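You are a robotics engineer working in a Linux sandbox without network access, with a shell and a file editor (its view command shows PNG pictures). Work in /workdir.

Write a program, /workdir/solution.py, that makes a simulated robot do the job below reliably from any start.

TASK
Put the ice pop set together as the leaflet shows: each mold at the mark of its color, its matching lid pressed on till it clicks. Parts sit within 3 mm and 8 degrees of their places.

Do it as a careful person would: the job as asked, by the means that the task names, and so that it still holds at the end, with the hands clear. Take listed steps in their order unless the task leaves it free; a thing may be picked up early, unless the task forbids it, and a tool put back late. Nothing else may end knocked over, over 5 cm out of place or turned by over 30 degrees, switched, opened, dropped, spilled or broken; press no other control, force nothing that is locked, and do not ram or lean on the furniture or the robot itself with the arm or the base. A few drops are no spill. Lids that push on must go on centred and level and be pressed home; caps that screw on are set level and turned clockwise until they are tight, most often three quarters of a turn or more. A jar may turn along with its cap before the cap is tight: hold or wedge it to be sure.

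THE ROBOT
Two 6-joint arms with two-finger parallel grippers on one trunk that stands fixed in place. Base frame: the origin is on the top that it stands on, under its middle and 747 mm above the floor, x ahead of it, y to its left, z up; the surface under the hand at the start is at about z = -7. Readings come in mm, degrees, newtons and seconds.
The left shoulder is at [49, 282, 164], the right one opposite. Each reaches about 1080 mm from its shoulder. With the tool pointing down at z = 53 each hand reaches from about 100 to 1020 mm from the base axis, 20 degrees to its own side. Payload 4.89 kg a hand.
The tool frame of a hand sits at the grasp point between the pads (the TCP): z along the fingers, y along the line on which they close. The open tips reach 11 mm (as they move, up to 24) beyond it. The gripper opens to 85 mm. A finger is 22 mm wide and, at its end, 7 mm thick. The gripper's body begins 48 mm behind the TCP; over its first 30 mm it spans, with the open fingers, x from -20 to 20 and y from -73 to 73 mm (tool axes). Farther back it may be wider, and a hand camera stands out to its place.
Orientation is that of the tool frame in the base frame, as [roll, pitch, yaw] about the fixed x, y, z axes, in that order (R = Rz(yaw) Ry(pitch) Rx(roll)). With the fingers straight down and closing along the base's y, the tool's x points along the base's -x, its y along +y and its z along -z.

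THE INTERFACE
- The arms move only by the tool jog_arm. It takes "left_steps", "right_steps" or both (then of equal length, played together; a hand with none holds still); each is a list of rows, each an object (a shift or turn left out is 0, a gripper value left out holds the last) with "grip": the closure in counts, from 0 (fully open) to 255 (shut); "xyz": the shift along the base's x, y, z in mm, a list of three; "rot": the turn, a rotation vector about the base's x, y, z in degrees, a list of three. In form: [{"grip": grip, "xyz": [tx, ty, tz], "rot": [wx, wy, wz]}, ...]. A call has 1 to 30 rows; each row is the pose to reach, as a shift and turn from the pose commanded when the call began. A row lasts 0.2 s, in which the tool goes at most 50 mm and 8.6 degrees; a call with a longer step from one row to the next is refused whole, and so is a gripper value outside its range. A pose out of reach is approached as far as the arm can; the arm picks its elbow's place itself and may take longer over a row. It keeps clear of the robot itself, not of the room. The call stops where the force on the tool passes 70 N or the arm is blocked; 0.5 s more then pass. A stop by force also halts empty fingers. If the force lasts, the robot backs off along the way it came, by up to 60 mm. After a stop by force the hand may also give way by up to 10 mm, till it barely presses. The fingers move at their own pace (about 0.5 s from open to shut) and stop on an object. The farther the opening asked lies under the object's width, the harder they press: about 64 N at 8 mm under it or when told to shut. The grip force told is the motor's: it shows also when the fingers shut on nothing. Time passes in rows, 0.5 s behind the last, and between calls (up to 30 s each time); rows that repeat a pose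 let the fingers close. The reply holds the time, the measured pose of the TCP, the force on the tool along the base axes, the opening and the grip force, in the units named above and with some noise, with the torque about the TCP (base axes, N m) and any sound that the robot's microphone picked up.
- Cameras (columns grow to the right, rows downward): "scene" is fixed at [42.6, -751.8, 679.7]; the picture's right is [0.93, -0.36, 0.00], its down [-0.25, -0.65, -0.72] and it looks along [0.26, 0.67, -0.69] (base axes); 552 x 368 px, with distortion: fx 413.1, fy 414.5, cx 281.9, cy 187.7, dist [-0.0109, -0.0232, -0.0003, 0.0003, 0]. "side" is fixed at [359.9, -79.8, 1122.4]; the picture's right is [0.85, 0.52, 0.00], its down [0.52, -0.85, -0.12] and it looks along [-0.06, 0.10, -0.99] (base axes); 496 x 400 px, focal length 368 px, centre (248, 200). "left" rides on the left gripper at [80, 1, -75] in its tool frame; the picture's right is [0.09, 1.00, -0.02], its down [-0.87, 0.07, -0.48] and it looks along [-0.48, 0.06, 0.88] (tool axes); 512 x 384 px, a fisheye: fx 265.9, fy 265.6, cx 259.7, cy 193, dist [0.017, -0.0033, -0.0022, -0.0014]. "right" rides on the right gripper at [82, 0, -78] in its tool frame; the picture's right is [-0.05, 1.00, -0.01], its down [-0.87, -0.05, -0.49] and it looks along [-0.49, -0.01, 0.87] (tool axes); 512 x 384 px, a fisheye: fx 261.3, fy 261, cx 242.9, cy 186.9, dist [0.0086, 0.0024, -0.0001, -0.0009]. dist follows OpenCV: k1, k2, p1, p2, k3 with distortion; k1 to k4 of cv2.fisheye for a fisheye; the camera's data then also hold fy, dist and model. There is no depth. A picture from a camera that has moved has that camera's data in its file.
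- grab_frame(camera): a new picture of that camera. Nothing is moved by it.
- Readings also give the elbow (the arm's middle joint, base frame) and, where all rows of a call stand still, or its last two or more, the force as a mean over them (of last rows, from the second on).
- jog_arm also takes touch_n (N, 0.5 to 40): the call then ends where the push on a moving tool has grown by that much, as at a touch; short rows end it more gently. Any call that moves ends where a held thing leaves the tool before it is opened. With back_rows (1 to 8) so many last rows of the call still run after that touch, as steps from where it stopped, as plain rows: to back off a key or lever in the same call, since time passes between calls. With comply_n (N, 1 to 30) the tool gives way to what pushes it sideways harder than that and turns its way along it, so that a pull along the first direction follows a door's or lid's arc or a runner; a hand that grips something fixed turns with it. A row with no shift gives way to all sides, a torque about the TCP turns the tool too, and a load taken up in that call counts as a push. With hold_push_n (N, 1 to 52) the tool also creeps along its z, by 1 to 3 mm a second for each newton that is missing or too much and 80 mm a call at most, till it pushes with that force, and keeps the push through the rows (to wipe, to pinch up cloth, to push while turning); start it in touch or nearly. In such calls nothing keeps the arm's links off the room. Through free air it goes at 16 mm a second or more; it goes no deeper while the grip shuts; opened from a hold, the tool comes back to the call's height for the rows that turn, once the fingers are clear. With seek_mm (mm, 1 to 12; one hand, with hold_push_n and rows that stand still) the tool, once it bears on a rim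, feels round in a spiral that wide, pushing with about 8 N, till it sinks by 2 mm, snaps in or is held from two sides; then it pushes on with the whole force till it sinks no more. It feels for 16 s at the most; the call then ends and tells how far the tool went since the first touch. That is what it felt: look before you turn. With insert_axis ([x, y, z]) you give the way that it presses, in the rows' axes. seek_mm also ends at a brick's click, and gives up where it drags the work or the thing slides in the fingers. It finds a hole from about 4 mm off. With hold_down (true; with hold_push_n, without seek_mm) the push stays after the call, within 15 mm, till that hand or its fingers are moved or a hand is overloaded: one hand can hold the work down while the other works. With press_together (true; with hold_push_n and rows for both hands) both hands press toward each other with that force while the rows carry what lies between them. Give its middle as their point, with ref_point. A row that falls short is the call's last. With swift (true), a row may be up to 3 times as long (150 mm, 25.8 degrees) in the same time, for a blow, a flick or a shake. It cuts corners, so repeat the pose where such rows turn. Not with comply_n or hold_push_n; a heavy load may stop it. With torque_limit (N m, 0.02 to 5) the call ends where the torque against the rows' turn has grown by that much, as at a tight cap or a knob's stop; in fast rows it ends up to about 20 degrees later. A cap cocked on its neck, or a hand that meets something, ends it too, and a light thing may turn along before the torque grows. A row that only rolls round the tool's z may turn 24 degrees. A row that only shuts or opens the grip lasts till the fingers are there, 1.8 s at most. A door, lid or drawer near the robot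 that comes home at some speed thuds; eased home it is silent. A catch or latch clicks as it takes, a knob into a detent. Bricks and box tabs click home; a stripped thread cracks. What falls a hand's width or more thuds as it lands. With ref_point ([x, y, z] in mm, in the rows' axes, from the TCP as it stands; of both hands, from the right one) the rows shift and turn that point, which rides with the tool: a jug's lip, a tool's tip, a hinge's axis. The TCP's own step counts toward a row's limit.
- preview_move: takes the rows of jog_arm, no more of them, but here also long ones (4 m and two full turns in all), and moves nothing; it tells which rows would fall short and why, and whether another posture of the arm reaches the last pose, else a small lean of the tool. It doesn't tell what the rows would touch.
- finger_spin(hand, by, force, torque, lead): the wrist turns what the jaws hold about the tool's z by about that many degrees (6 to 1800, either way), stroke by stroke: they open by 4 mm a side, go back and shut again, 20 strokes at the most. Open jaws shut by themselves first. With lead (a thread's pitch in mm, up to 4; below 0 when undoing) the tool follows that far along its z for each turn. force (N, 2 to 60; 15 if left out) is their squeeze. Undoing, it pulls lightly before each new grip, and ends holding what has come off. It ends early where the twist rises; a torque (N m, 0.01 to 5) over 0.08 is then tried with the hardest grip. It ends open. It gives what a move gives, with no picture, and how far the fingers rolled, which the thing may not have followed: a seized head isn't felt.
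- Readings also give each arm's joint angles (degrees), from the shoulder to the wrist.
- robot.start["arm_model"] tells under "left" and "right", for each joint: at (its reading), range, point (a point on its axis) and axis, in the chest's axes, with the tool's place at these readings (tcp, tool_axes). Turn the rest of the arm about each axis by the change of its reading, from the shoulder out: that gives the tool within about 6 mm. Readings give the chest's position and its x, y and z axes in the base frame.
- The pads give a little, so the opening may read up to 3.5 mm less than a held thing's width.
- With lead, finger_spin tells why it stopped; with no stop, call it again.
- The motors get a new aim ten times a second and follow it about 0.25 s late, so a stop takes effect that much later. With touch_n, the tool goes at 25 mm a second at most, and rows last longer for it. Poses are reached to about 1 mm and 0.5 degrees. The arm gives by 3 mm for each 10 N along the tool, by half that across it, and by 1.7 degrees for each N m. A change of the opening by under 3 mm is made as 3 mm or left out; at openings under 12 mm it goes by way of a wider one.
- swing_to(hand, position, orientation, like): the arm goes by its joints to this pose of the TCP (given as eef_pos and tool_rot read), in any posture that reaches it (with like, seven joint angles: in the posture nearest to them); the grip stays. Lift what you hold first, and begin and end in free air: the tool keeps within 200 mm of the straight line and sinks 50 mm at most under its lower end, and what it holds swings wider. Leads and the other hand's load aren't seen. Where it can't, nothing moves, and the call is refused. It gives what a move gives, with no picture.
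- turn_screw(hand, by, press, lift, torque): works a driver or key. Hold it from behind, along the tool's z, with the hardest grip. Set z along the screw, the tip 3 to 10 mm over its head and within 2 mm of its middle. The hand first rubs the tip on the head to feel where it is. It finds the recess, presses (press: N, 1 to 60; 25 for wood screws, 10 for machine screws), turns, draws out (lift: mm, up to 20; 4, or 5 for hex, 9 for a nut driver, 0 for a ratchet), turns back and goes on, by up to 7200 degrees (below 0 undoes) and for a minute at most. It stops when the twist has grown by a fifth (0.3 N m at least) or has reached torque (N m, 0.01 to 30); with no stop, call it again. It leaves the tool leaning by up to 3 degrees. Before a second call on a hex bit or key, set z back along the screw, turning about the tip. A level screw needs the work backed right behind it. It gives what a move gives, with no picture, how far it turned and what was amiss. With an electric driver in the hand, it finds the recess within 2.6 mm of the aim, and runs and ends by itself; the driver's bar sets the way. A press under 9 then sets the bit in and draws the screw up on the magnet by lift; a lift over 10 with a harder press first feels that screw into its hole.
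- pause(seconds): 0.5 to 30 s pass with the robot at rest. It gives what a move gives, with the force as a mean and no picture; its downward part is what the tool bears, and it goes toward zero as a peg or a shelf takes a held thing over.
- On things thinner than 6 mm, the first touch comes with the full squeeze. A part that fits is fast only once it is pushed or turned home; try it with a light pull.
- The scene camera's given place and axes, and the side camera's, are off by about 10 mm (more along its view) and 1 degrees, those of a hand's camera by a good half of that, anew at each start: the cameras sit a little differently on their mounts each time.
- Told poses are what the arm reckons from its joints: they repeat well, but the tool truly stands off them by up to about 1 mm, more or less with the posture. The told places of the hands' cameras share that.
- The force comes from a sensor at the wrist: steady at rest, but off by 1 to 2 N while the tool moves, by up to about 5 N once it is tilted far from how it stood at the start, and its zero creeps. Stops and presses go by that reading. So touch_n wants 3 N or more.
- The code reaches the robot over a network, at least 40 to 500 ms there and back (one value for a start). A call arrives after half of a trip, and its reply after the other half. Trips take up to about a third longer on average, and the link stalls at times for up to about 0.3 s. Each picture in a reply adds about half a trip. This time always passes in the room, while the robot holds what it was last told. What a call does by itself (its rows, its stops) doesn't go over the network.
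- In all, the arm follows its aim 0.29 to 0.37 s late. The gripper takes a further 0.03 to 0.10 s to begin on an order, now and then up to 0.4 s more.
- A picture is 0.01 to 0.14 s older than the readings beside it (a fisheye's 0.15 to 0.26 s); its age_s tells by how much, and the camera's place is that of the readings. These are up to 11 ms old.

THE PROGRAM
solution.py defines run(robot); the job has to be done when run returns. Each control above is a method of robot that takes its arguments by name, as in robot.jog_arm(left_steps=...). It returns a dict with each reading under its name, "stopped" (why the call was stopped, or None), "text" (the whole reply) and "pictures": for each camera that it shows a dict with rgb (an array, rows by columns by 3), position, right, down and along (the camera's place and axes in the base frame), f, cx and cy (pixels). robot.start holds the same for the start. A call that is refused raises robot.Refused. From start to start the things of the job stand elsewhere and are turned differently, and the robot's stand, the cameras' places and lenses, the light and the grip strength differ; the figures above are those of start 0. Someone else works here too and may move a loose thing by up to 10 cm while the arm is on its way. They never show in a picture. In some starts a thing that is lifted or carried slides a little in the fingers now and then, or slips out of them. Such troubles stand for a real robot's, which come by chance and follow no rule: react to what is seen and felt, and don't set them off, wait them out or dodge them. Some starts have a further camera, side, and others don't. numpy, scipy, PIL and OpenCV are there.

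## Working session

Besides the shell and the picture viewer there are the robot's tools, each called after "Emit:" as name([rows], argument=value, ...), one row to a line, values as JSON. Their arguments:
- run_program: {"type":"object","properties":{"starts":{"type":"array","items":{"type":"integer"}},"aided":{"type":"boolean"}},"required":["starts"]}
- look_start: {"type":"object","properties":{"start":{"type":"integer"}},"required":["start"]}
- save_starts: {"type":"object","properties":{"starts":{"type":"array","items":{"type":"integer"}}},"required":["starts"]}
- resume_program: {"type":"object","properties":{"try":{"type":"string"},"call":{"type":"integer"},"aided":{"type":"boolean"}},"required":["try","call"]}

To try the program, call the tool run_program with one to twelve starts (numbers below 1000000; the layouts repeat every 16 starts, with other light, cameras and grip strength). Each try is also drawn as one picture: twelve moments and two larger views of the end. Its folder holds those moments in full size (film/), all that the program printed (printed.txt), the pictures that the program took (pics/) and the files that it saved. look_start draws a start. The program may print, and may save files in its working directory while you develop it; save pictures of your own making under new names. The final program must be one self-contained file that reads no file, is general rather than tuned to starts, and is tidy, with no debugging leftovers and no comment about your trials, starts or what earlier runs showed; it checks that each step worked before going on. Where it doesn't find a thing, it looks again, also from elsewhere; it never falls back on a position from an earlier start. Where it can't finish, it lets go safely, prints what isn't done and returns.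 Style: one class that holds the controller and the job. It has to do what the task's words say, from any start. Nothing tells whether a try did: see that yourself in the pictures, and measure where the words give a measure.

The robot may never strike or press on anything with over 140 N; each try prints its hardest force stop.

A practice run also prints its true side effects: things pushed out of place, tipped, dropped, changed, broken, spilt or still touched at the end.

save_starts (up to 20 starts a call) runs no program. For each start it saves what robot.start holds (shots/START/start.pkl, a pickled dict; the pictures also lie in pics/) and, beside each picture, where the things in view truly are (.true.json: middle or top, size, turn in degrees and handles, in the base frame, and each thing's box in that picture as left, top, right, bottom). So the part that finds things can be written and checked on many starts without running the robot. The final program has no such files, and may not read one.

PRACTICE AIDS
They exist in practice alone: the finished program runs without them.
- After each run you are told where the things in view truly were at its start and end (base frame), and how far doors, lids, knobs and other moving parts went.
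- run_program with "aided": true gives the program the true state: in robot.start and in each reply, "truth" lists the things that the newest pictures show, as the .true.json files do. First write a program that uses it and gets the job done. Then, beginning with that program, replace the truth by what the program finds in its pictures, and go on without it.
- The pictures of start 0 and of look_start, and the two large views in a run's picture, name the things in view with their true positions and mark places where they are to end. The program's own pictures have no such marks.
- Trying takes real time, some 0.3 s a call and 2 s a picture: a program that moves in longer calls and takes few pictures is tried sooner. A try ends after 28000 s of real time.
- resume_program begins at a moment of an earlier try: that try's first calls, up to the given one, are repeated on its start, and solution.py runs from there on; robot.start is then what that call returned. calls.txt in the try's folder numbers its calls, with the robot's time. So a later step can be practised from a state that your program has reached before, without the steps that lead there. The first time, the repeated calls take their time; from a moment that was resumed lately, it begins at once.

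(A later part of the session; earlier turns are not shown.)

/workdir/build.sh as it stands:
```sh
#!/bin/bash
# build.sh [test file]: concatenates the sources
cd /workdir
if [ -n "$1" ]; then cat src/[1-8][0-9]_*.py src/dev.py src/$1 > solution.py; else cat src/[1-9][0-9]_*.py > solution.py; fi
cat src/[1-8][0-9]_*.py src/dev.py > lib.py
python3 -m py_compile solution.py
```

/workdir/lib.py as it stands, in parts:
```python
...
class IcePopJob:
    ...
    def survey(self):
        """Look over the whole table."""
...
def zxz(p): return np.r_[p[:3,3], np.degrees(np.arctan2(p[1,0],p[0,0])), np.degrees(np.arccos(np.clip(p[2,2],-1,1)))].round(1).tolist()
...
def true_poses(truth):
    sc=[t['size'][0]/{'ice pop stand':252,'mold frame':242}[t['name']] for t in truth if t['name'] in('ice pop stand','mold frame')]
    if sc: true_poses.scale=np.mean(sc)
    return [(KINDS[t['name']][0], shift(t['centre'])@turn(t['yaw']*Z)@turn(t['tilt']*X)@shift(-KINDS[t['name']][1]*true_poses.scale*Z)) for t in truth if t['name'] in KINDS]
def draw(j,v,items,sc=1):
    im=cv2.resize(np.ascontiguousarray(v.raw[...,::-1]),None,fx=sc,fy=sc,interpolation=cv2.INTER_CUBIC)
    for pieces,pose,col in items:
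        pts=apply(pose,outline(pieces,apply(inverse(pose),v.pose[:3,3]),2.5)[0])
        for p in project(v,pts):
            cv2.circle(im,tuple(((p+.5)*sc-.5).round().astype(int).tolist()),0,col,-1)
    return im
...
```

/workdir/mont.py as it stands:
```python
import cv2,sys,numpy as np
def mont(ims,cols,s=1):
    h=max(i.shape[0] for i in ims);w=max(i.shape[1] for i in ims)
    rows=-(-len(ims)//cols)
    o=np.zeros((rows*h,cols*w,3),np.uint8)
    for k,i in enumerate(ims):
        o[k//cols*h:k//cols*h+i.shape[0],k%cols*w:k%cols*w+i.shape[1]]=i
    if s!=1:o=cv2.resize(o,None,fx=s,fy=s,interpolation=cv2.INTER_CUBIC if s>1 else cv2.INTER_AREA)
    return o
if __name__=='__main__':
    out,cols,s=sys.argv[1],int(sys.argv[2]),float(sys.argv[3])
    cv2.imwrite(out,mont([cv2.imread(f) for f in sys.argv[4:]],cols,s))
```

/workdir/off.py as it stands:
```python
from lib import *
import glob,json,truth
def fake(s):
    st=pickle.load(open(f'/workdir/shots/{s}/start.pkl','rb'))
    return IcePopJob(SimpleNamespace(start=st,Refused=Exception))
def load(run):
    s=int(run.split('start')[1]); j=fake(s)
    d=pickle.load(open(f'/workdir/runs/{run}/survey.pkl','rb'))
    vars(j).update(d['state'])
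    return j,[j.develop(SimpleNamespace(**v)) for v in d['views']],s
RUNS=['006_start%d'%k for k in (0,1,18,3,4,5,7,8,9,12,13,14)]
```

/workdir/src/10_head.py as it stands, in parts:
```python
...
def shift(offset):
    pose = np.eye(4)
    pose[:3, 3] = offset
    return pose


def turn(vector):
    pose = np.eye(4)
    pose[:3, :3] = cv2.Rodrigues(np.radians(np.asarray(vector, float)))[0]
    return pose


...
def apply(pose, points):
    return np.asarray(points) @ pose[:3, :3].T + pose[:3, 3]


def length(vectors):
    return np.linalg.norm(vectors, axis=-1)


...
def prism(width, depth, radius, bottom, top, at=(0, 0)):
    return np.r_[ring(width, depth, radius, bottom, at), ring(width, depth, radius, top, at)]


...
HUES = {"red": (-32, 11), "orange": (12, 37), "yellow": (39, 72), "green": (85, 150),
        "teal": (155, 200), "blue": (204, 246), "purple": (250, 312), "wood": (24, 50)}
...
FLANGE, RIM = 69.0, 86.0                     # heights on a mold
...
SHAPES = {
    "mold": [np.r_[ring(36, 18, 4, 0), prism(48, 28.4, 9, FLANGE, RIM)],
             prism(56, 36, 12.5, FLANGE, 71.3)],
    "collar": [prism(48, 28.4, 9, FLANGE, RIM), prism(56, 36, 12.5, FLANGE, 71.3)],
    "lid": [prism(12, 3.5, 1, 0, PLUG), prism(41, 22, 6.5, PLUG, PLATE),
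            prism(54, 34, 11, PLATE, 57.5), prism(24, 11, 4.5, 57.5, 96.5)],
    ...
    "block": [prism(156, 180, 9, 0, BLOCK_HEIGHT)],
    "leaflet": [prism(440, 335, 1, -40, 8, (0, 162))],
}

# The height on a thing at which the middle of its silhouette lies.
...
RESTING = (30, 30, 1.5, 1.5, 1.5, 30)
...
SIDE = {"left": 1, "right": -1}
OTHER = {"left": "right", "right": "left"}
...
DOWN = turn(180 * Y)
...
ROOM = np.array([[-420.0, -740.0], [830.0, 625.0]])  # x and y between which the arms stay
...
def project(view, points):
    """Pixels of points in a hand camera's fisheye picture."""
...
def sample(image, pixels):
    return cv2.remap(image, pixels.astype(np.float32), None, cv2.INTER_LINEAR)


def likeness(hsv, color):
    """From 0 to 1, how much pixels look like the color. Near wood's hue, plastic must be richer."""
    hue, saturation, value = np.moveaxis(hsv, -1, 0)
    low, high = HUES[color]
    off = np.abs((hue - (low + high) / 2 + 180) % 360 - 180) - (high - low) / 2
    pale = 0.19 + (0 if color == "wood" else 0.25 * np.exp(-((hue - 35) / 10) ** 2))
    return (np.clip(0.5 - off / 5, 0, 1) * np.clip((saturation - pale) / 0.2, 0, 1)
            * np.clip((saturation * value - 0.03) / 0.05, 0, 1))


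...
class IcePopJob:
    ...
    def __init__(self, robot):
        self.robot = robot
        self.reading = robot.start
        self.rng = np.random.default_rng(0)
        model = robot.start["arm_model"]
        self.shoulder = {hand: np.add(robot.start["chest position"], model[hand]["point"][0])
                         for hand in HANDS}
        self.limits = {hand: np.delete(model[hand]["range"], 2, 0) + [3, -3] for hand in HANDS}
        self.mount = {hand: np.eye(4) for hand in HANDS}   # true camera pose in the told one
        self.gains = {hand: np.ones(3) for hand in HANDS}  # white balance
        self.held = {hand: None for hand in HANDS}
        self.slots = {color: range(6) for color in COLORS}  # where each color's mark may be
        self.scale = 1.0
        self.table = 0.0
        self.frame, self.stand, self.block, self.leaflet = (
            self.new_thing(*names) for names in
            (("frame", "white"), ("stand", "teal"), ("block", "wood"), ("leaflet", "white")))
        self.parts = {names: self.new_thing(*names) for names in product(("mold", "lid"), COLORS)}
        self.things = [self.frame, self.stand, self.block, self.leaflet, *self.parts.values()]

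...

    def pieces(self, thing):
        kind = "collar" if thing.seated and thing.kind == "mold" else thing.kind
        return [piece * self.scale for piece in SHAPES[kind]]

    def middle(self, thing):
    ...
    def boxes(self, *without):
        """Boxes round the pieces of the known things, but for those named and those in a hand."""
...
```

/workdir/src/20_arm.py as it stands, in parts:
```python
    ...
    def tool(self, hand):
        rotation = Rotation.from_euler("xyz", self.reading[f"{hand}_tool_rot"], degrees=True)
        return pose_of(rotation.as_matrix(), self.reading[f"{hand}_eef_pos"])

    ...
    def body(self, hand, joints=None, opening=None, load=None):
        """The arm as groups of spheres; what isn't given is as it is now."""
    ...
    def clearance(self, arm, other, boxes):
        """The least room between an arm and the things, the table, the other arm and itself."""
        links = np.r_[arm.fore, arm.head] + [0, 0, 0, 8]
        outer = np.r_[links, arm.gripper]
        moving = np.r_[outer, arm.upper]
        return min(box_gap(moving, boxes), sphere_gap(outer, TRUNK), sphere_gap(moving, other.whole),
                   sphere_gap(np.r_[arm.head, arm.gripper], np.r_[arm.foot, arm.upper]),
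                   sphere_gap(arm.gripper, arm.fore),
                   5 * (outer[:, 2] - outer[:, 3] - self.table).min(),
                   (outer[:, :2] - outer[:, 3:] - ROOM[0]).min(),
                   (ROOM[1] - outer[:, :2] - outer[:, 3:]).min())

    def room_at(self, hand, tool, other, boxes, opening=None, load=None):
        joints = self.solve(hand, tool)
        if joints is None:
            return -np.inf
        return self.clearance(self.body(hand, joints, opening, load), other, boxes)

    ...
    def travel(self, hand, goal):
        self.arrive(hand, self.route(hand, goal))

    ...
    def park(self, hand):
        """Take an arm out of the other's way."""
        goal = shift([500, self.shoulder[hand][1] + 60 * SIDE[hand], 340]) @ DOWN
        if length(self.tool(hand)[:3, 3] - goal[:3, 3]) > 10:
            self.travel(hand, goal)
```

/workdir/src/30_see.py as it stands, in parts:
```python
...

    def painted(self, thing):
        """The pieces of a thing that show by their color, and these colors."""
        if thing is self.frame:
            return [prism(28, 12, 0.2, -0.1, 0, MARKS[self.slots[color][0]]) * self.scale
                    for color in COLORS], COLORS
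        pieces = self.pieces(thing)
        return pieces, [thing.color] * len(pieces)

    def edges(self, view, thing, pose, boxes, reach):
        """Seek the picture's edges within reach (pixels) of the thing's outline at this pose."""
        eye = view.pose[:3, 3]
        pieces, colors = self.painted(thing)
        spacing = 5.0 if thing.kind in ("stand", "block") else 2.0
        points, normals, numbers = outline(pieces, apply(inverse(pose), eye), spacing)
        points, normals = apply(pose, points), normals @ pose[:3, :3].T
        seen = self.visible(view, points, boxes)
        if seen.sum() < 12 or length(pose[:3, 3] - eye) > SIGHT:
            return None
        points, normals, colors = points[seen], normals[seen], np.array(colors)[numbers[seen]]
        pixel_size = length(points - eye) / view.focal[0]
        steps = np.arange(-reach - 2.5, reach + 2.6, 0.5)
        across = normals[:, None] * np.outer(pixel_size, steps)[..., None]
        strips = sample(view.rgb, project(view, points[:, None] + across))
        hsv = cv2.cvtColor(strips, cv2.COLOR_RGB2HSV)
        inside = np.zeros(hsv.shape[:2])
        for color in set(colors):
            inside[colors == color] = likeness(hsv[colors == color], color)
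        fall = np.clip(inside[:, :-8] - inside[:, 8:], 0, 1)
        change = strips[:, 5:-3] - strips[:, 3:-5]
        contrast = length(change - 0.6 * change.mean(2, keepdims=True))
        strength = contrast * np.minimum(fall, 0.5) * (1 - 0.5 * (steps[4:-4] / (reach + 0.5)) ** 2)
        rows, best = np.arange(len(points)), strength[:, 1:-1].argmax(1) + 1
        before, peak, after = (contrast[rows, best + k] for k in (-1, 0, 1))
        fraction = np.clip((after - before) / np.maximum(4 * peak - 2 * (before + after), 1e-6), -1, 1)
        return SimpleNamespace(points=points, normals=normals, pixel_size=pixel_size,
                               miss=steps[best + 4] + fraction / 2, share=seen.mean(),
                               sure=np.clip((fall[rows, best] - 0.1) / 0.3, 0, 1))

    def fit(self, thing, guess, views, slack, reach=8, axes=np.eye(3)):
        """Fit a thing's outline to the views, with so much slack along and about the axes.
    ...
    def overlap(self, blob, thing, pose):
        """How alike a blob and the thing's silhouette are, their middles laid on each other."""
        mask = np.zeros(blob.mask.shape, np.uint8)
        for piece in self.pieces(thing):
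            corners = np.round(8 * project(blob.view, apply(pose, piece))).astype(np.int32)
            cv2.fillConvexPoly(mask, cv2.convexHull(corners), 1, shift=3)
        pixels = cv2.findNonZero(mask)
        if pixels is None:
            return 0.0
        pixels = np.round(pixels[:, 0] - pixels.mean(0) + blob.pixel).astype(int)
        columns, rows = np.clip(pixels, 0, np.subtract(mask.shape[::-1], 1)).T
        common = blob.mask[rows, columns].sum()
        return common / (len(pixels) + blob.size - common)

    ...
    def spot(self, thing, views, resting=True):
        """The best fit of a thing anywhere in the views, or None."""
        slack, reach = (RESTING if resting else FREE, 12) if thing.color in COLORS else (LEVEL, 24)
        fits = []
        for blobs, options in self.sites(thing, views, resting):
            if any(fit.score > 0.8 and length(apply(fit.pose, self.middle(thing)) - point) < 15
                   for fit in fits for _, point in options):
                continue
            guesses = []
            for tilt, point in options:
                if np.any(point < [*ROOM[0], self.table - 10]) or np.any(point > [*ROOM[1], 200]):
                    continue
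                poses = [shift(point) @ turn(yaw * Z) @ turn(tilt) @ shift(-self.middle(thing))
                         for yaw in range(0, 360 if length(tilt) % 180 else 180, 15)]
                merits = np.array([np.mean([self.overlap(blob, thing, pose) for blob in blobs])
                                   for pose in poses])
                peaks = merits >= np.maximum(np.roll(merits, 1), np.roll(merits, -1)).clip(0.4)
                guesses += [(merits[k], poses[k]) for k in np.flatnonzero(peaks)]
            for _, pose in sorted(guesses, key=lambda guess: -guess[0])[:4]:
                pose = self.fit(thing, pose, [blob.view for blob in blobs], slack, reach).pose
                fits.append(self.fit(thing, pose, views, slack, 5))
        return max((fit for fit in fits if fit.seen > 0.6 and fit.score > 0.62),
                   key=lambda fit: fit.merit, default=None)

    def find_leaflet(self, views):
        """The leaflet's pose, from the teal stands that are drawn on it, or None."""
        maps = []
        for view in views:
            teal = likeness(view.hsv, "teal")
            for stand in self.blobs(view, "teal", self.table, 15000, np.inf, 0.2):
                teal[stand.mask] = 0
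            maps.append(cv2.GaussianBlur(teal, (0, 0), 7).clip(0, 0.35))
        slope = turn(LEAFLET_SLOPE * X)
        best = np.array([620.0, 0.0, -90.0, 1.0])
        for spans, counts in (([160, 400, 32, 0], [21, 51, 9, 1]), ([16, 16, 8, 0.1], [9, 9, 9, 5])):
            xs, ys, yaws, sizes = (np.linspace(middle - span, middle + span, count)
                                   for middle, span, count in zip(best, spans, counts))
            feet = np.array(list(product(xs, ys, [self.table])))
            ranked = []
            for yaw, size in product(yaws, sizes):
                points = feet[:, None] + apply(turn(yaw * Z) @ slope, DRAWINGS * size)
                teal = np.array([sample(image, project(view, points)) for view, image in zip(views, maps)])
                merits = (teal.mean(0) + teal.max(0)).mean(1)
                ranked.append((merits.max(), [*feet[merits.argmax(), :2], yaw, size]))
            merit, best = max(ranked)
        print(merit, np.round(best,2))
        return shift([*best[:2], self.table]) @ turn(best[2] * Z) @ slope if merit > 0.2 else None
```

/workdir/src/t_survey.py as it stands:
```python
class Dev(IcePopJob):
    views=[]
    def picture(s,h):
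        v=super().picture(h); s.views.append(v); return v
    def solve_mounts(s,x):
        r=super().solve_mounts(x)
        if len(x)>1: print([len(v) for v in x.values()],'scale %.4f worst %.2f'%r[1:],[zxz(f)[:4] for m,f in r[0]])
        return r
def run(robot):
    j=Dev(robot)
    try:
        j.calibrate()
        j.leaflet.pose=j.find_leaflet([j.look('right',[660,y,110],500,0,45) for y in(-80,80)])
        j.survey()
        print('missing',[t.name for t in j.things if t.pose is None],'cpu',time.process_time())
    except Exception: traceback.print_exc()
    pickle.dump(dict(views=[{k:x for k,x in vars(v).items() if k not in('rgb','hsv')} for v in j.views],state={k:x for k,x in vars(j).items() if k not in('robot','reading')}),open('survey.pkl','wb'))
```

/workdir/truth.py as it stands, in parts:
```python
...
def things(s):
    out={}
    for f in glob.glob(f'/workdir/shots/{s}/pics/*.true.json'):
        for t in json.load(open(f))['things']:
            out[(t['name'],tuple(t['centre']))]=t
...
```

View /workdir/v/a.png

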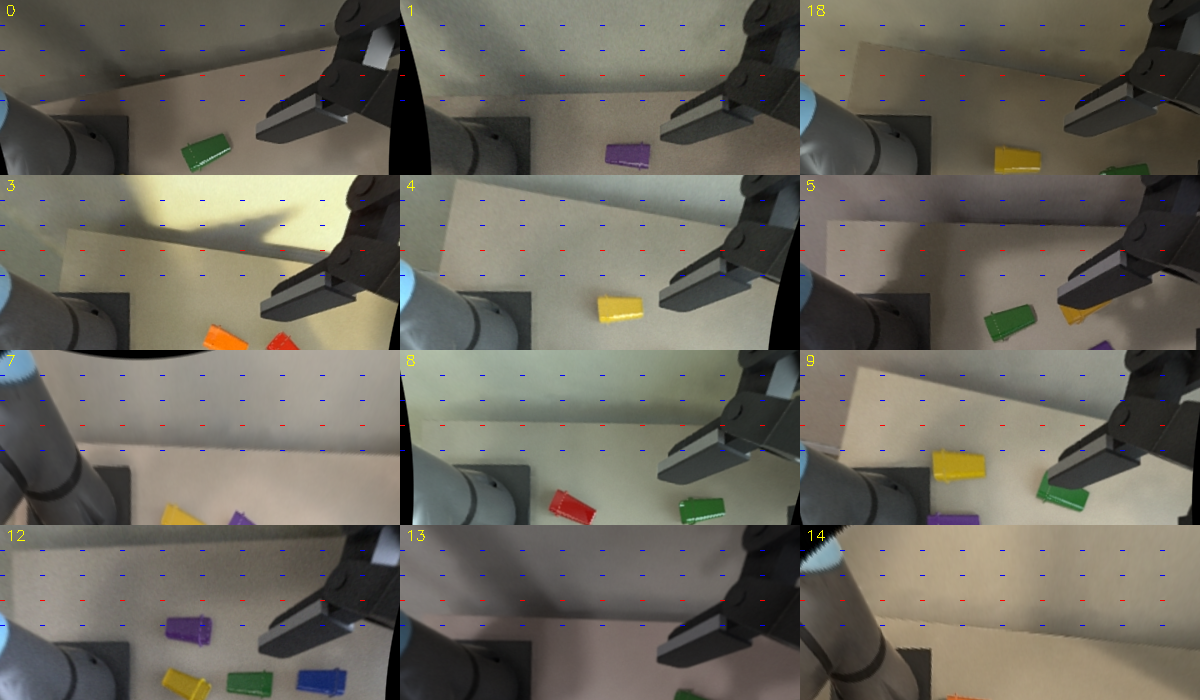

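```bash
cd /workdir && python3 - <<'E'
s=open('src/30_see.py').read()
s+='''    def find_wall(self, views):
        """The pose of the table's left edge, along which a wall stands. Its y points outward."""
        offsets, along = np.meshgrid(np.arange(500.0, 780.0, 2), np.arange(-200.0, 200.0, 5))
        points = np.stack([along, offsets, 0 * along], -1)
        ranked = []
        for yaw in np.arange(-18, 18, 0.5):
            placed = points[:, :1] * [1, 0, 0] @ turn(yaw * Z)[:3, :3].T + points * Y + [330, 0, self.table]
            sharpness = 0
            for view in views:
                strip = cv2.blur(np.log(sample(view.rgb, project(view, placed)) + 0.05), (1, 7))
                step = strip[:, 4:] - strip[:, :-4]
                sharp = length(step[:, 4:-4] - (step[:, 8:] + step[:, :-8]) / 2).clip(0, 0.06)
                sharpness = sharpness + sharp.mean(0)
            ranked.append((sharpness.max(), yaw, offsets[0, 6 + sharpness.argmax()]))
        print(np.round(max(ranked),3), np.round(max(r for r in ranked if abs(r[2]-max(ranked)[2])>20),3))
        _, yaw, offset = max(ranked)
        return shift([330, offset, self.table]) @ turn(yaw * Z)

'''
open('src/30_see.py','w').write(s)
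E
./build.sh t_survey.py; cat > b.py <<'E'
from off import *
for r in RUNS:
    j,vs,s=load(r); print(s,end=' ')
    j.find_wall(vs[-3:] if s not in(7,14) else vs[:2])
E
python3 b.py
```

```text
0 [  0.17  12.   612.  ] [  0.12   1.   634.  ]
1 [  0.15   1.5  564.  ] [  0.09 -17.5  592.  ]
18 [  0.15 -11.   614.  ] [  0.08   6.   682.  ]
3 [  0.17  -8.   590.  ] [  0.16 -15.5  612.  ]
4 [  0.18  -9.5  686.  ] [  0.1   3.  518. ]
5 [  0.17  -1.   654.  ] [  0.11 -15.   682.  ]
7 [  0.12  -1.5  554.  ] [  0.06  15.5  766.  ]
8 [  0.17  -0.5  604.  ] [  0.09  11.   580.  ]
9 [  0.17 -12.   648.  ] [  0.11  -2.   512.  ]
12 [  0.18   3.   714.  ] [  0.11 -12.5  748.  ]
13 Traceback (most recent call last):
  File "/workdir/b.py", line 4, in <module>
    j.find_wall(vs[-3:] if s not in(7,14) else vs[:2])
    ~~~~~~~~~~~^^^^^^^^^^^^^^^^^^^^^^^^^^^^^^^^^^^^^^^
  File "/workdir/lib.py", line 751, in find_wall
    print(np.round(max(ranked),3), np.round(max(r for r in ranked if abs(r[2]-max(ranked)[2])>20),3))
                                            ~~~^^^^^^^^^^^^^^^^^^^^^^^^^^^^^^^^^^^^^^^^^^^^^^^^^^
ValueError: max() iterable argument is empty
```

```bash
cd /workdir && python3 - <<'E'
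s=open('src/30_see.py').read()
s=s[:s.index('    def find_wall')]
s+='''    def find_wall(self, views, heading):
        """A point on the table's left edge, along which a wall stands, and its outward normal."""
        offsets = np.arange(500.0, 780.0, 2)
        ranked = []
        for yaw in heading + np.arange(-8, 8.1, 0.5):
            line = apply(shift([330, 0, self.table]) @ turn(yaw * Z), np.linspace(-200 * X, 200 * X, 80))
            sharpness = 0
            for view in views:
                strip = sample(view.rgb, project(view, line[:, None] + np.outer(offsets, Y)))
                strip = cv2.blur(np.log(strip + 0.05), (1, 7))
                step = strip[:, 4:] - strip[:, :-4]
                sharpness += length(step[:, 4:-4] - (step[:, 8:] + step[:, :-8]) / 2).clip(0, 0.06).mean(0)
            ranked.append((sharpness.max(), yaw, offsets[6 + sharpness.argmax()]))
        _, yaw, offset = max(ranked)
        return np.array([330, offset, 0]), turn(yaw * Z)[:3, 1]

'''
s=s.replace("        print(merit, np.round(best,2))\n","")
s=s.replace("if np.any(point < [*ROOM[0], self.table - 10]) or np.any(point > [*ROOM[1], 200]):","if np.any(point < [-100, -760, self.table - 10]) or np.any(point > [850, 760, 200]):")
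s=s.replace('''        return shift([*best[:2], self.table]) @ turn(best[2] * Z) @ slope if merit > 0.2 else None''','''        self.dbg = merit, np.round(best, 2)
        return shift([*best[:2], self.table]) @ turn(best[2] * Z) @ slope if merit > 0.2 else None''')
open('src/30_see.py','w').write(s)
s=open('src/10_head.py').read()
i=s.index('ROOM = '); k=s.index('\n',i)
s=s[:i]+s[k+1:]
s=s.replace('''        self.table = 0.0
''','''        self.table = 0.0
        self.bounds = {"left": (525 * Y, Y), "far": (800 * X, X),  # a point and the outward normal
                       "right": (-740 * Y, -Y), "near": (-420 * X, -X)}
''')
open('src/10_head.py','w').write(s)
s=open('src/20_arm.py').read()
s=s.replace('''                   (outer[:, :2] - outer[:, 3:] - ROOM[0]).min(),
                   (ROOM[1] - outer[:, :2] - outer[:, 3:]).min())''','''                   *(((point - outer[:, :3]) @ outward - outer[:, 3]).min()
                     for point, outward in self.bounds.values()))''')
i=s.index('        goal = shift([500, self.sh')
s=s[:i]+'''        other, boxes = self.body(OTHER[hand]), self.boxes()
        for x, y, z in ((400, 400, 330), (370, 340, 350), (340, 285, 380))[0 if self.surveyed else 2:]:
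            goal = shift([x, y * SIDE[hand], z]) @ DOWN
            if self.room_at(hand, goal, other, boxes) > 25:
                break
        if length(self.tool(hand)[:3, 3] - goal[:3, 3]) > 10:
            self.travel(hand, goal)

'''
open('src/20_arm.py','w').write(s)
s=open('src/10_head.py').read()
s=s.replace("        self.table = 0.0\n","        self.table = 0.0\n        self.surveyed = False\n")
open('src/10_head.py','w').write(s)
s=open('src/t_survey.py').read()
s=s.replace('''        j.survey()
''','''        print(j.dbg)
        j.survey()
        print('wall',j.find_wall(j.views[-3:],zxz(j.leaflet.pose)[3]+90))
''')
open('src/t_survey.py','w').write(s)
E
./build.sh t_survey.py
```

```text
(no output)
```

Emit:
run_program(starts=[7,14,13,9], aided=true)

```text
start 7: the program ran to its end; ended at 157 s after 81 calls; force stops 0; side effects: none; picture: runs/008_start7/film.png
truly, at the start (base frame, mm): ice pop stand middle [231.0, -71.0, 24.0], turned -3.0 degrees; mold frame middle [438.0, -52.0, 9.0], turned 88.0 degrees; ice pop mold middle [430.0, 232.0, 4.0], turned -82.0 degrees; ice pop mold middle [479.0, 125.0, 4.0], turned -120.0 degrees; ice pop mold middle [272.0, 392.0, 4.0], turned -110.0 degrees; ice pop mold middle [254.0, 150.0, 4.0], turned 55.0 degrees; ice pop mold middle [180.0, 271.0, 4.0], turned 82.0 degrees; ice pop mold middle [397.0, 375.0, 4.0], turned -118.0 degrees; stick lid middle [306.0, -392.0, 44.0], turned -90.0 degrees; stick lid middle [512.0, -243.0, 8.0], turned 147.0 degrees; stick lid middle [248.0, -382.0, 44.0], turned 80.0 degrees; stick lid middle [262.0, -301.0, 44.0], turned 74.0 degrees; stick lid middle [495.0, -367.0, 8.0], turned -120.0 degrees; stick lid middle [355.0, -227.0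, 8.0], turned -102.0 degrees; ice pop set leaflet middle [687.0, -35.0, 120.0], turned -92.0 degrees; drying block middle [313.0, -351.0, 17.0], turned -100.0 degrees
truly, at the end (base frame, mm): ice pop stand middle [231.0, -71.0, 24.0], turned -3.0 degrees; mold frame middle [438.0, -52.0, 9.0], turned 88.0 degrees; ice pop mold middle [430.0, 232.0, 4.0], turned -82.0 degrees; ice pop mold middle [479.0, 125.0, 4.0], turned -120.0 degrees; ice pop mold middle [272.0, 392.0, 4.0], turned -110.0 degrees; ice pop mold middle [254.0, 150.0, 4.0], turned 55.0 degrees; ice pop mold middle [180.0, 271.0, 4.0], turned 82.0 degrees; ice pop mold middle [397.0, 375.0, 4.0], turned -118.0 degrees; stick lid middle [306.0, -392.0, 44.0], turned -90.0 degrees; stick lid middle [512.0, -243.0, 8.0], turned 147.0 degrees; stick lid middle [248.0, -382.0, 44.0], turned 80.0 degrees; stick lid middle [262.0, -301.0, 44.0], turned 74.0 degrees; stick lid middle [495.0, -367.0, 8.0], turned -120.0 degrees; stick lid middle [355.0, -227.0, 8.0], turned -102.0 degrees; drying block middle [313.0, -351.0, 17.0], turned -100.0 degrees
[8, 8] scale 0.9352 worst 0.22 [[438.1, -50.3, 9.5, 87.7], [438.4, -50.9, 9.0, 88.0]]
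(np.float32(0.27357846), array([584.  , -32.  , -90.  ,   0.95]))
wall (array([330., 574.,   0.]), array([0.03, 1.  , 0.  ]))
missing [] cpu 14.280509887

start 14: the program ran to its end; ended at 125 s after 81 calls; force stops 0; side effects: none; picture: runs/008_start14/film.png
truly, at the start (base frame, mm): ice pop stand middle [194.0, -8.0, 34.0], turned 53.0 degrees; mold frame middle [468.0, -64.0, 18.0], turned -89.0 degrees; ice pop mold middle [450.0, 253.0, 13.0], turned -72.0 degrees; ice pop mold middle [244.0, 375.0, 13.0], turned -86.0 degrees; ice pop mold middle [448.0, 121.0, 13.0], turned 94.0 degrees; ice pop mold middle [585.0, 326.0, 13.0], turned -73.0 degrees; ice pop mold middle [329.0, 196.0, 13.0], turned 67.0 degrees; ice pop mold middle [210.0, 266.0, 13.0], turned -107.0 degrees; stick lid middle [336.0, -543.0, 17.0], turned 22.0 degrees; stick lid middle [561.0, -389.0, 17.0], turned -168.0 degrees; stick lid middle [328.0, -273.0, 55.0], turned 82.0 degrees; stick lid middle [244.0, -390.0, 55.0], turned -147.0 degrees; stick lid middle [444.0, -483.0, 17.0], turned -28.0 degrees; stick lid middle [267.0, -264.0, 55.0], turned 82.0 degrees; ice pop set leaflet middle [701.0, -98.0, 141.0], turned -95.0 degrees; drying block middle [322.0, -316.0, 27.0], turned -98.0 degrees
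truly, at the end (base frame, mm): ice pop stand middle [194.0, -8.0, 34.0], turned 53.0 degrees; mold frame middle [468.0, -64.0, 18.0], turned -89.0 degrees; ice pop mold middle [450.0, 253.0, 13.0], turned -72.0 degrees; ice pop mold middle [244.0, 375.0, 13.0], turned -86.0 degrees; ice pop mold middle [448.0, 121.0, 13.0], turned 94.0 degrees; ice pop mold middle [585.0, 326.0, 13.0], turned -73.0 degrees; ice pop mold middle [329.0, 196.0, 13.0], turned 67.0 degrees; ice pop mold middle [210.0, 266.0, 13.0], turned -107.0 degrees; stick lid middle [336.0, -543.0, 17.0], turned 22.0 degrees; stick lid middle [561.0, -389.0, 17.0], turned -168.0 degrees; stick lid middle [328.0, -273.0, 55.0], turned 82.0 degrees; stick lid middle [244.0, -390.0, 55.0], turned -147.0 degrees; stick lid middle [444.0, -483.0, 17.0], turned -28.0 degrees; stick lid middle [267.0, -264.0, 55.0], turned 82.0 degrees; drying block middle [322.0, -316.0, 27.0], turned -98.0 degrees
[8, 8] scale 0.9894 worst 0.26 [[467.2, -64.0, 18.2, 91.1], [467.6, -64.0, 18.4, 91.3]]
(np.float32(0.26073536), array([592.  , -84.  , -94.  ,   1.05]))
wall (array([330., 556.,   0.]), array([0.08, 1.  , 0.  ]))
missing [] cpu 13.198436116

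start 13: the program ran to its end; ended at 138 s after 81 calls; force stops 0; side effects: none; picture: runs/008_start13/film.png
truly, at the start (base frame, mm): ice pop stand middle [233.0, -58.0, 33.0], turned -121.0 degrees; mold frame middle [478.0, -61.0, 17.0], turned -99.0 degrees; ice pop mold middle [303.0, 186.0, 12.0], turned 87.0 degrees; ice pop mold middle [489.0, 147.0, 12.0], turned -62.0 degrees; ice pop mold middle [204.0, 311.0, 12.0], turned -98.0 degrees; ice pop mold middle [487.0, 384.0, 12.0], turned -104.0 degrees; ice pop mold middle [524.0, 260.0, 12.0], turned 94.0 degrees; ice pop mold middle [335.0, 262.0, 12.0], turned -84.0 degrees; stick lid middle [290.0, -565.0, 16.0], turned 38.0 degrees; stick lid middle [416.0, -275.0, 16.0], turned 67.0 degrees; stick lid middle [303.0, -314.0, 56.0], turned 89.0 degrees; stick lid middle [233.0, -447.0, 56.0], turned -49.0 degrees; stick lid middle [550.0, -329.0, 16.0], turned 156.0 degrees; stick lid middle [238.0, -313.0, 56.0], turned 89.0 degrees; ice pop set leaflet middle [700.0, -55.0, 129.0], turned -94.0 degrees; drying block middle [302.0, -359.0, 26.0], turned -91.0 degrees
truly, at the end (base frame, mm): ice pop stand middle [233.0, -58.0, 33.0], turned -121.0 degrees; mold frame middle [478.0, -61.0, 17.0], turned -99.0 degrees; ice pop mold middle [303.0, 186.0, 12.0], turned 87.0 degrees; ice pop mold middle [489.0, 147.0, 12.0], turned -62.0 degrees; ice pop mold middle [204.0, 311.0, 12.0], turned -98.0 degrees; ice pop mold middle [487.0, 384.0, 12.0], turned -104.0 degrees; ice pop mold middle [524.0, 260.0, 12.0], turned 94.0 degrees; ice pop mold middle [335.0, 262.0, 12.0], turned -84.0 degrees; stick lid middle [290.0, -565.0, 16.0], turned 38.0 degrees; stick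 lid middle [416.0, -275.0, 16.0], turned 67.0 degrees; stick lid middle [303.0, -314.0, 56.0], turned 89.0 degrees; stick lid middle [233.0, -447.0, 56.0], turned -49.0 degrees; stick lid middle [550.0, -329.0, 16.0], turned 156.0 degrees; stick lid middle [238.0, -313.0, 56.0], turned 89.0 degrees; drying block middle [302.0, -359.0, 26.0], turned -91.0 degrees
[8, 8] scale 1.0346 worst 0.29 [[478.2, -60.2, 17.7, 80.2], [478.1, -61.2, 16.9, 80.7]]
(np.float32(0.24643588), array([600.  , -48.  , -92.  ,   0.95]))
wall (array([330., 560.,   0.]), array([0.03, 1.  , 0.  ]))
missing ['green lid'] cpu 13.609900975

start 9: the program ran to its end; ended at 132 s after 81 calls; force stops 0; side effects: none; picture: runs/008_start9/film.png
truly, at the start (base frame, mm): ice pop stand middle [218.0, 31.0, 34.0], turned 77.0 degrees; mold frame middle [415.0, -19.0, 17.0], turned 75.0 degrees; ice pop mold middle [424.0, 352.0, 12.0], turned -87.0 degrees; ice pop mold middle [203.0, 288.0, 12.0], turned -140.0 degrees; ice pop mold middle [226.0, 512.0, 12.0], turned -87.0 degrees; ice pop mold middle [424.0, 459.0, 12.0], turned -111.0 degrees; ice pop mold middle [484.0, 182.0, 12.0], turned -83.0 degrees; ice pop mold middle [216.0, 394.0, 12.0], turned -85.0 degrees; stick lid middle [172.0, -283.0, 57.0], turned -103.0 degrees; stick lid middle [378.0, -190.0, 16.0], turned 57.0 degrees; stick lid middle [68.0, -226.0, 16.0], turned 10.0 degrees; stick lid middle [258.0, -205.0, 57.0], turned 84.0 degrees; stick lid middle [411.0, -374.0, 16.0], turned 154.0 degrees; stick lid middle [237.0, -298.0, 57.0], turned 77.0 degrees; ice pop set leaflet middle [639.0, -32.0, 136.0], turned -103.0 degrees; drying block middle [247.0, -252.0, 27.0], turned -103.0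 degrees
truly, at the end (base frame, mm): ice pop stand middle [218.0, 31.0, 34.0], turned 77.0 degrees; mold frame middle [415.0, -19.0, 17.0], turned 75.0 degrees; ice pop mold middle [424.0, 352.0, 12.0], turned -87.0 degrees; ice pop mold middle [203.0, 288.0, 12.0], turned -140.0 degrees; ice pop mold middle [226.0, 512.0, 12.0], turned -87.0 degrees; ice pop mold middle [424.0, 459.0, 12.0], turned -111.0 degrees; ice pop mold middle [484.0, 182.0, 12.0], turned -83.0 degrees; ice pop mold middle [216.0, 394.0, 12.0], turned -85.0 degrees; stick lid middle [172.0, -283.0, 57.0], turned -103.0 degrees; stick lid middle [378.0, -190.0, 16.0], turned 57.0 degrees; stick lid middle [68.0, -226.0, 16.0], turned 10.0 degrees; stick lid middle [258.0, -205.0, 57.0], turned 84.0 degrees; stick lid middle [411.0, -374.0, 16.0], turned 154.0 degrees; stick lid middle [237.0, -298.0, 57.0], turned 77.0 degrees; drying block middle [247.0, -252.0, 27.0], turned -103.0 degrees
[8, 8] scale 1.0749 worst 0.23 [[414.8, -19.2, 17.1, -105.5], [414.4, -19.4, 17.4, -105.3]]
(np.float32(0.35349676), array([ 536.,   -8., -100.,    1.]))
wall (array([330., 650.,   0.]), array([0.21, 0.98, 0.  ]))
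missing [] cpu 14.496007667
```

```bash
cd /workdir && cat > b.py <<'E'
from off import *
from mont import mont
j,vs,s=load('008_start13'); T=true_poses(truth.things(s))
print([t for t in truth.things(s) if t['centre'][0]==233 and 'lid' in t['name']])
q=[q for k,q in T if k=='lid' and abs(q[1,3]+447)<12][0]
t=j.parts['lid','green']
ims=[]
for v in vs[-6:-3]:
    f=j.fit(t,q,[v],RESTING,5); print(f.score,f.seen,zxz(f.pose),zxz(q))
    c=project(v,apply(q,[0,0,55])).astype(int)
    im=draw(j,v,[(j.pieces(t),q,(255,0,255))],5)
    x,y=max(c[0]-35,0),max(c[1]-35,0)
    ims.append(im[5*y:5*y+350,5*x:5*x+350])
    l=(likeness(v.hsv,'green')*255).astype(np.uint8)[y:y+70,x:x+70]
    ims.append(cv2.cvtColor(cv2.resize(l,None,fx=5,fy=5),cv2.COLOR_GRAY2BGR))
cv2.imwrite('v/a.png',mont(ims[0::2]+ims[1::2],3))
E
python3 b.py
```

```text
[{'name': 'stick lid', 'centre': [233.0, -447.0, 56.0], 'size': [56.0, 35.0, 101.0], 'yaw': -49.0, 'tilt': 3, 'foot_top_z': [4.0, 108.0]}]
0.975 0.7142857142857143 [235.0, -442.7, 5.4, -51.3, 2.4] [235.0, -445.3, 5.8, -49.0, 3.0]
0.6687102029361879 0.8829787234042553 [234.8, -446.3, 5.2, -45.7, 2.1] [235.0, -445.3, 5.8, -49.0, 3.0]
0.6245604476167097 0.23529411764705882 [236.9, -445.4, 5.8, -46.9, 3.0] [235.0, -445.3, 5.8, -49.0, 3.0]
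```

View /workdir/v/a.png

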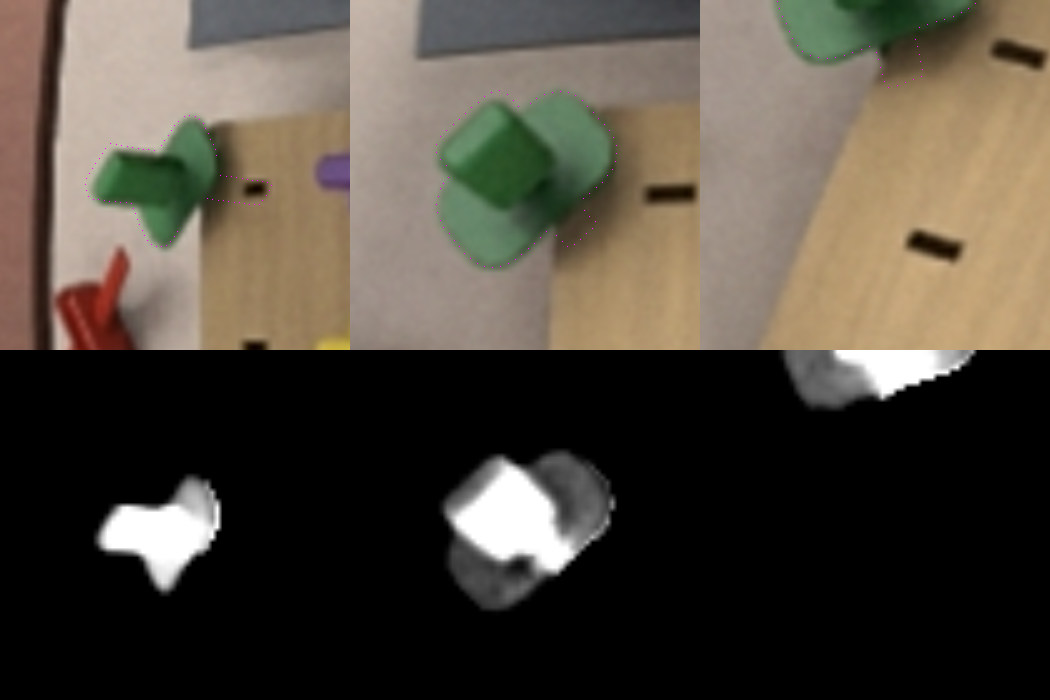

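```bash
cd /workdir && python3 - <<'E'
s=open('src/10_head.py').read()
i=s.index('HUES = '); k=s.index('SLOTS = ')
s=s[:i]+'''# The range of hue, and the saturation from which a pixel begins to count as the color.
PAINT = {"red": (-32, 11, 0.19), "orange": (12, 37, 0.19), "yellow": (39, 72, 0.19),
         "green": (85, 150, 0.11), "teal": (155, 200, 0.17), "blue": (204, 246, 0.17),
         "purple": (250, 312, 0.12), "wood": (24, 50, 0.19)}

'''+s[k:]
s=s.replace('low, high = HUES[color]','low, high, pale = PAINT[color]')
s=s.replace('''    pale = 0.19 + (0 if color == "wood" else 0.25 * np.exp(-((hue - 35) / 10) ** 2))
''','''    if color != "wood":
        pale = pale + 0.25 * np.exp(-((hue - 35) / 10) ** 2)
''')
s=s.replace('''    def pieces(self, thing):
        kind = "collar" if thing.seated and thing.kind == "mold" else thing.kind
        return [piece * self.scale for piece in SHAPES[kind]]
''','''    def pieces(self, thing, pose=None):
        """A thing's pieces, without what is sunk in a hole when it stands at this pose."""
        pose = thing.pose if pose is None else pose
        sunk = thing.in_tool is None and pose[2, 2] > 0.95 and pose[2, 3] < self.table + 45
        shapes = TOPS if sunk and thing.kind in TOPS else SHAPES
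        return [piece * (1 if thing is self.leaflet else self.scale) for piece in shapes[thing.kind]]
''')
s=s.replace('''    "collar": [prism(48, 28.4, 9, FLANGE, RIM), prism(56, 36, 12.5, FLANGE, 71.3)],
''','')
s=s.replace('''    "leaflet": [prism(440, 335, 1, -40, 8, (0, 162))],
}
''','''    "leaflet": [prism(470, 355, 1, -60, 0, (0, 175))],
}
TOPS = {"mold": [prism(48, 28.4, 9, FLANGE, RIM), SHAPES["mold"][1]], "lid": SHAPES["lid"][1:]}
''')
s=s.replace("sunk = thing.in_tool is None and pose[2, 2] > 0.95 and pose[2, 3] < self.table + 45",
"sunk = thing.seated or (thing.kind == \"lid\" and thing.in_tool is None and pose[2, 2] > 0.95)")
open('src/10_head.py','w').write(s)
s=open('src/30_see.py').read()
s=s.replace('def painted(self, thing):','def painted(self, thing, pose):').replace('        pieces = self.pieces(thing)\n        return pieces','        pieces = self.pieces(thing, pose)\n        return pieces').replace('self.painted(thing)','self.painted(thing, pose)')
s=s.replace('''        for piece in self.pieces(thing):
            corners = np.round(8''','''        for piece in self.pieces(thing, pose):
            corners = np.round(8''')
open('src/30_see.py','w').write(s)
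E
./build.sh t_survey.py; sed -i "s/^RUNS=.*/RUNS=['006_start%d'%k for k in (0,1,18,3,4,5,8,12)]+['008_start%d'%k for k in (7,9,13,14)]/" off.py; sed -i '/if s in(7,14)/d' a.py; cp a.py det_test.py; python3 a.py
```

```text
BAD (18, 0, 'lid', 'yellow') [0.8, 1.0, 4.59, 93.73, 207.38, -154.69, 43.68]
BAD (18, 0, 'lid', 'red') [0.79, 1.0, 5.56, 94.21, 306.64, -422.67, 40.53]
BAD (18, 1, 'lid', 'yellow') [0.81, 1.0, 10.83, 93.76, 200.61, -154.39, 39.94]
BAD (3, 0, 'mold', 'blue') [0.72, 1.0, 560.68, 83.92, 381.7, -352.03, -6.16]
BAD (4, 0, 'mold', 'yellow') [0.83, 1.0, 13.51, 88.43, 376.53, 473.85, 14.44]
BAD (4, 0, 'mold', 'red') [0.84, 0.74, 40.24, 110.66, 504.56, 197.93, -3.8]
BAD (5, 0, 'mold', 'red') [0.69, 1.0, 601.98, 85.1, 390.64, -345.49, -4.31]
BAD (12, 1, 'lid', 'blue') [0.94, 1.0, 14.73, 88.0, 600.25, -190.73, 36.33]
BAD (7, 0, 'mold', 'purple') [0.95, 1.0, 11.91, 88.18, 430.23, 351.92, 6.88]
BAD (7, 0, 'mold', 'red') [0.74, 1.0, 541.7, 89.18, 305.72, -391.23, -11.25]
BAD (13, 0, 'mold', 'yellow') [0.8, 1.0, 497.44, 87.45, 303.67, -314.37, -7.31]
14 8.208930737000003
stand good [ 0  0  0  0  0  0  0  0  8 16] bad [0 0 0 0 0 0 0 0 0 0]
block good [ 0  0  0  0  0  0  0  2  4 18] bad [0 0 0 0 0 0 0 0 0 0]
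mold good [ 0  0  0  0  0  0  0  8 27 83] bad [0 0 0 0 0 0 2 3 2 1]
lid good [  0   0   0   0   0   0   0   2  10 103] bad [0 0 0 0 0 0 0 1 2 1]
```

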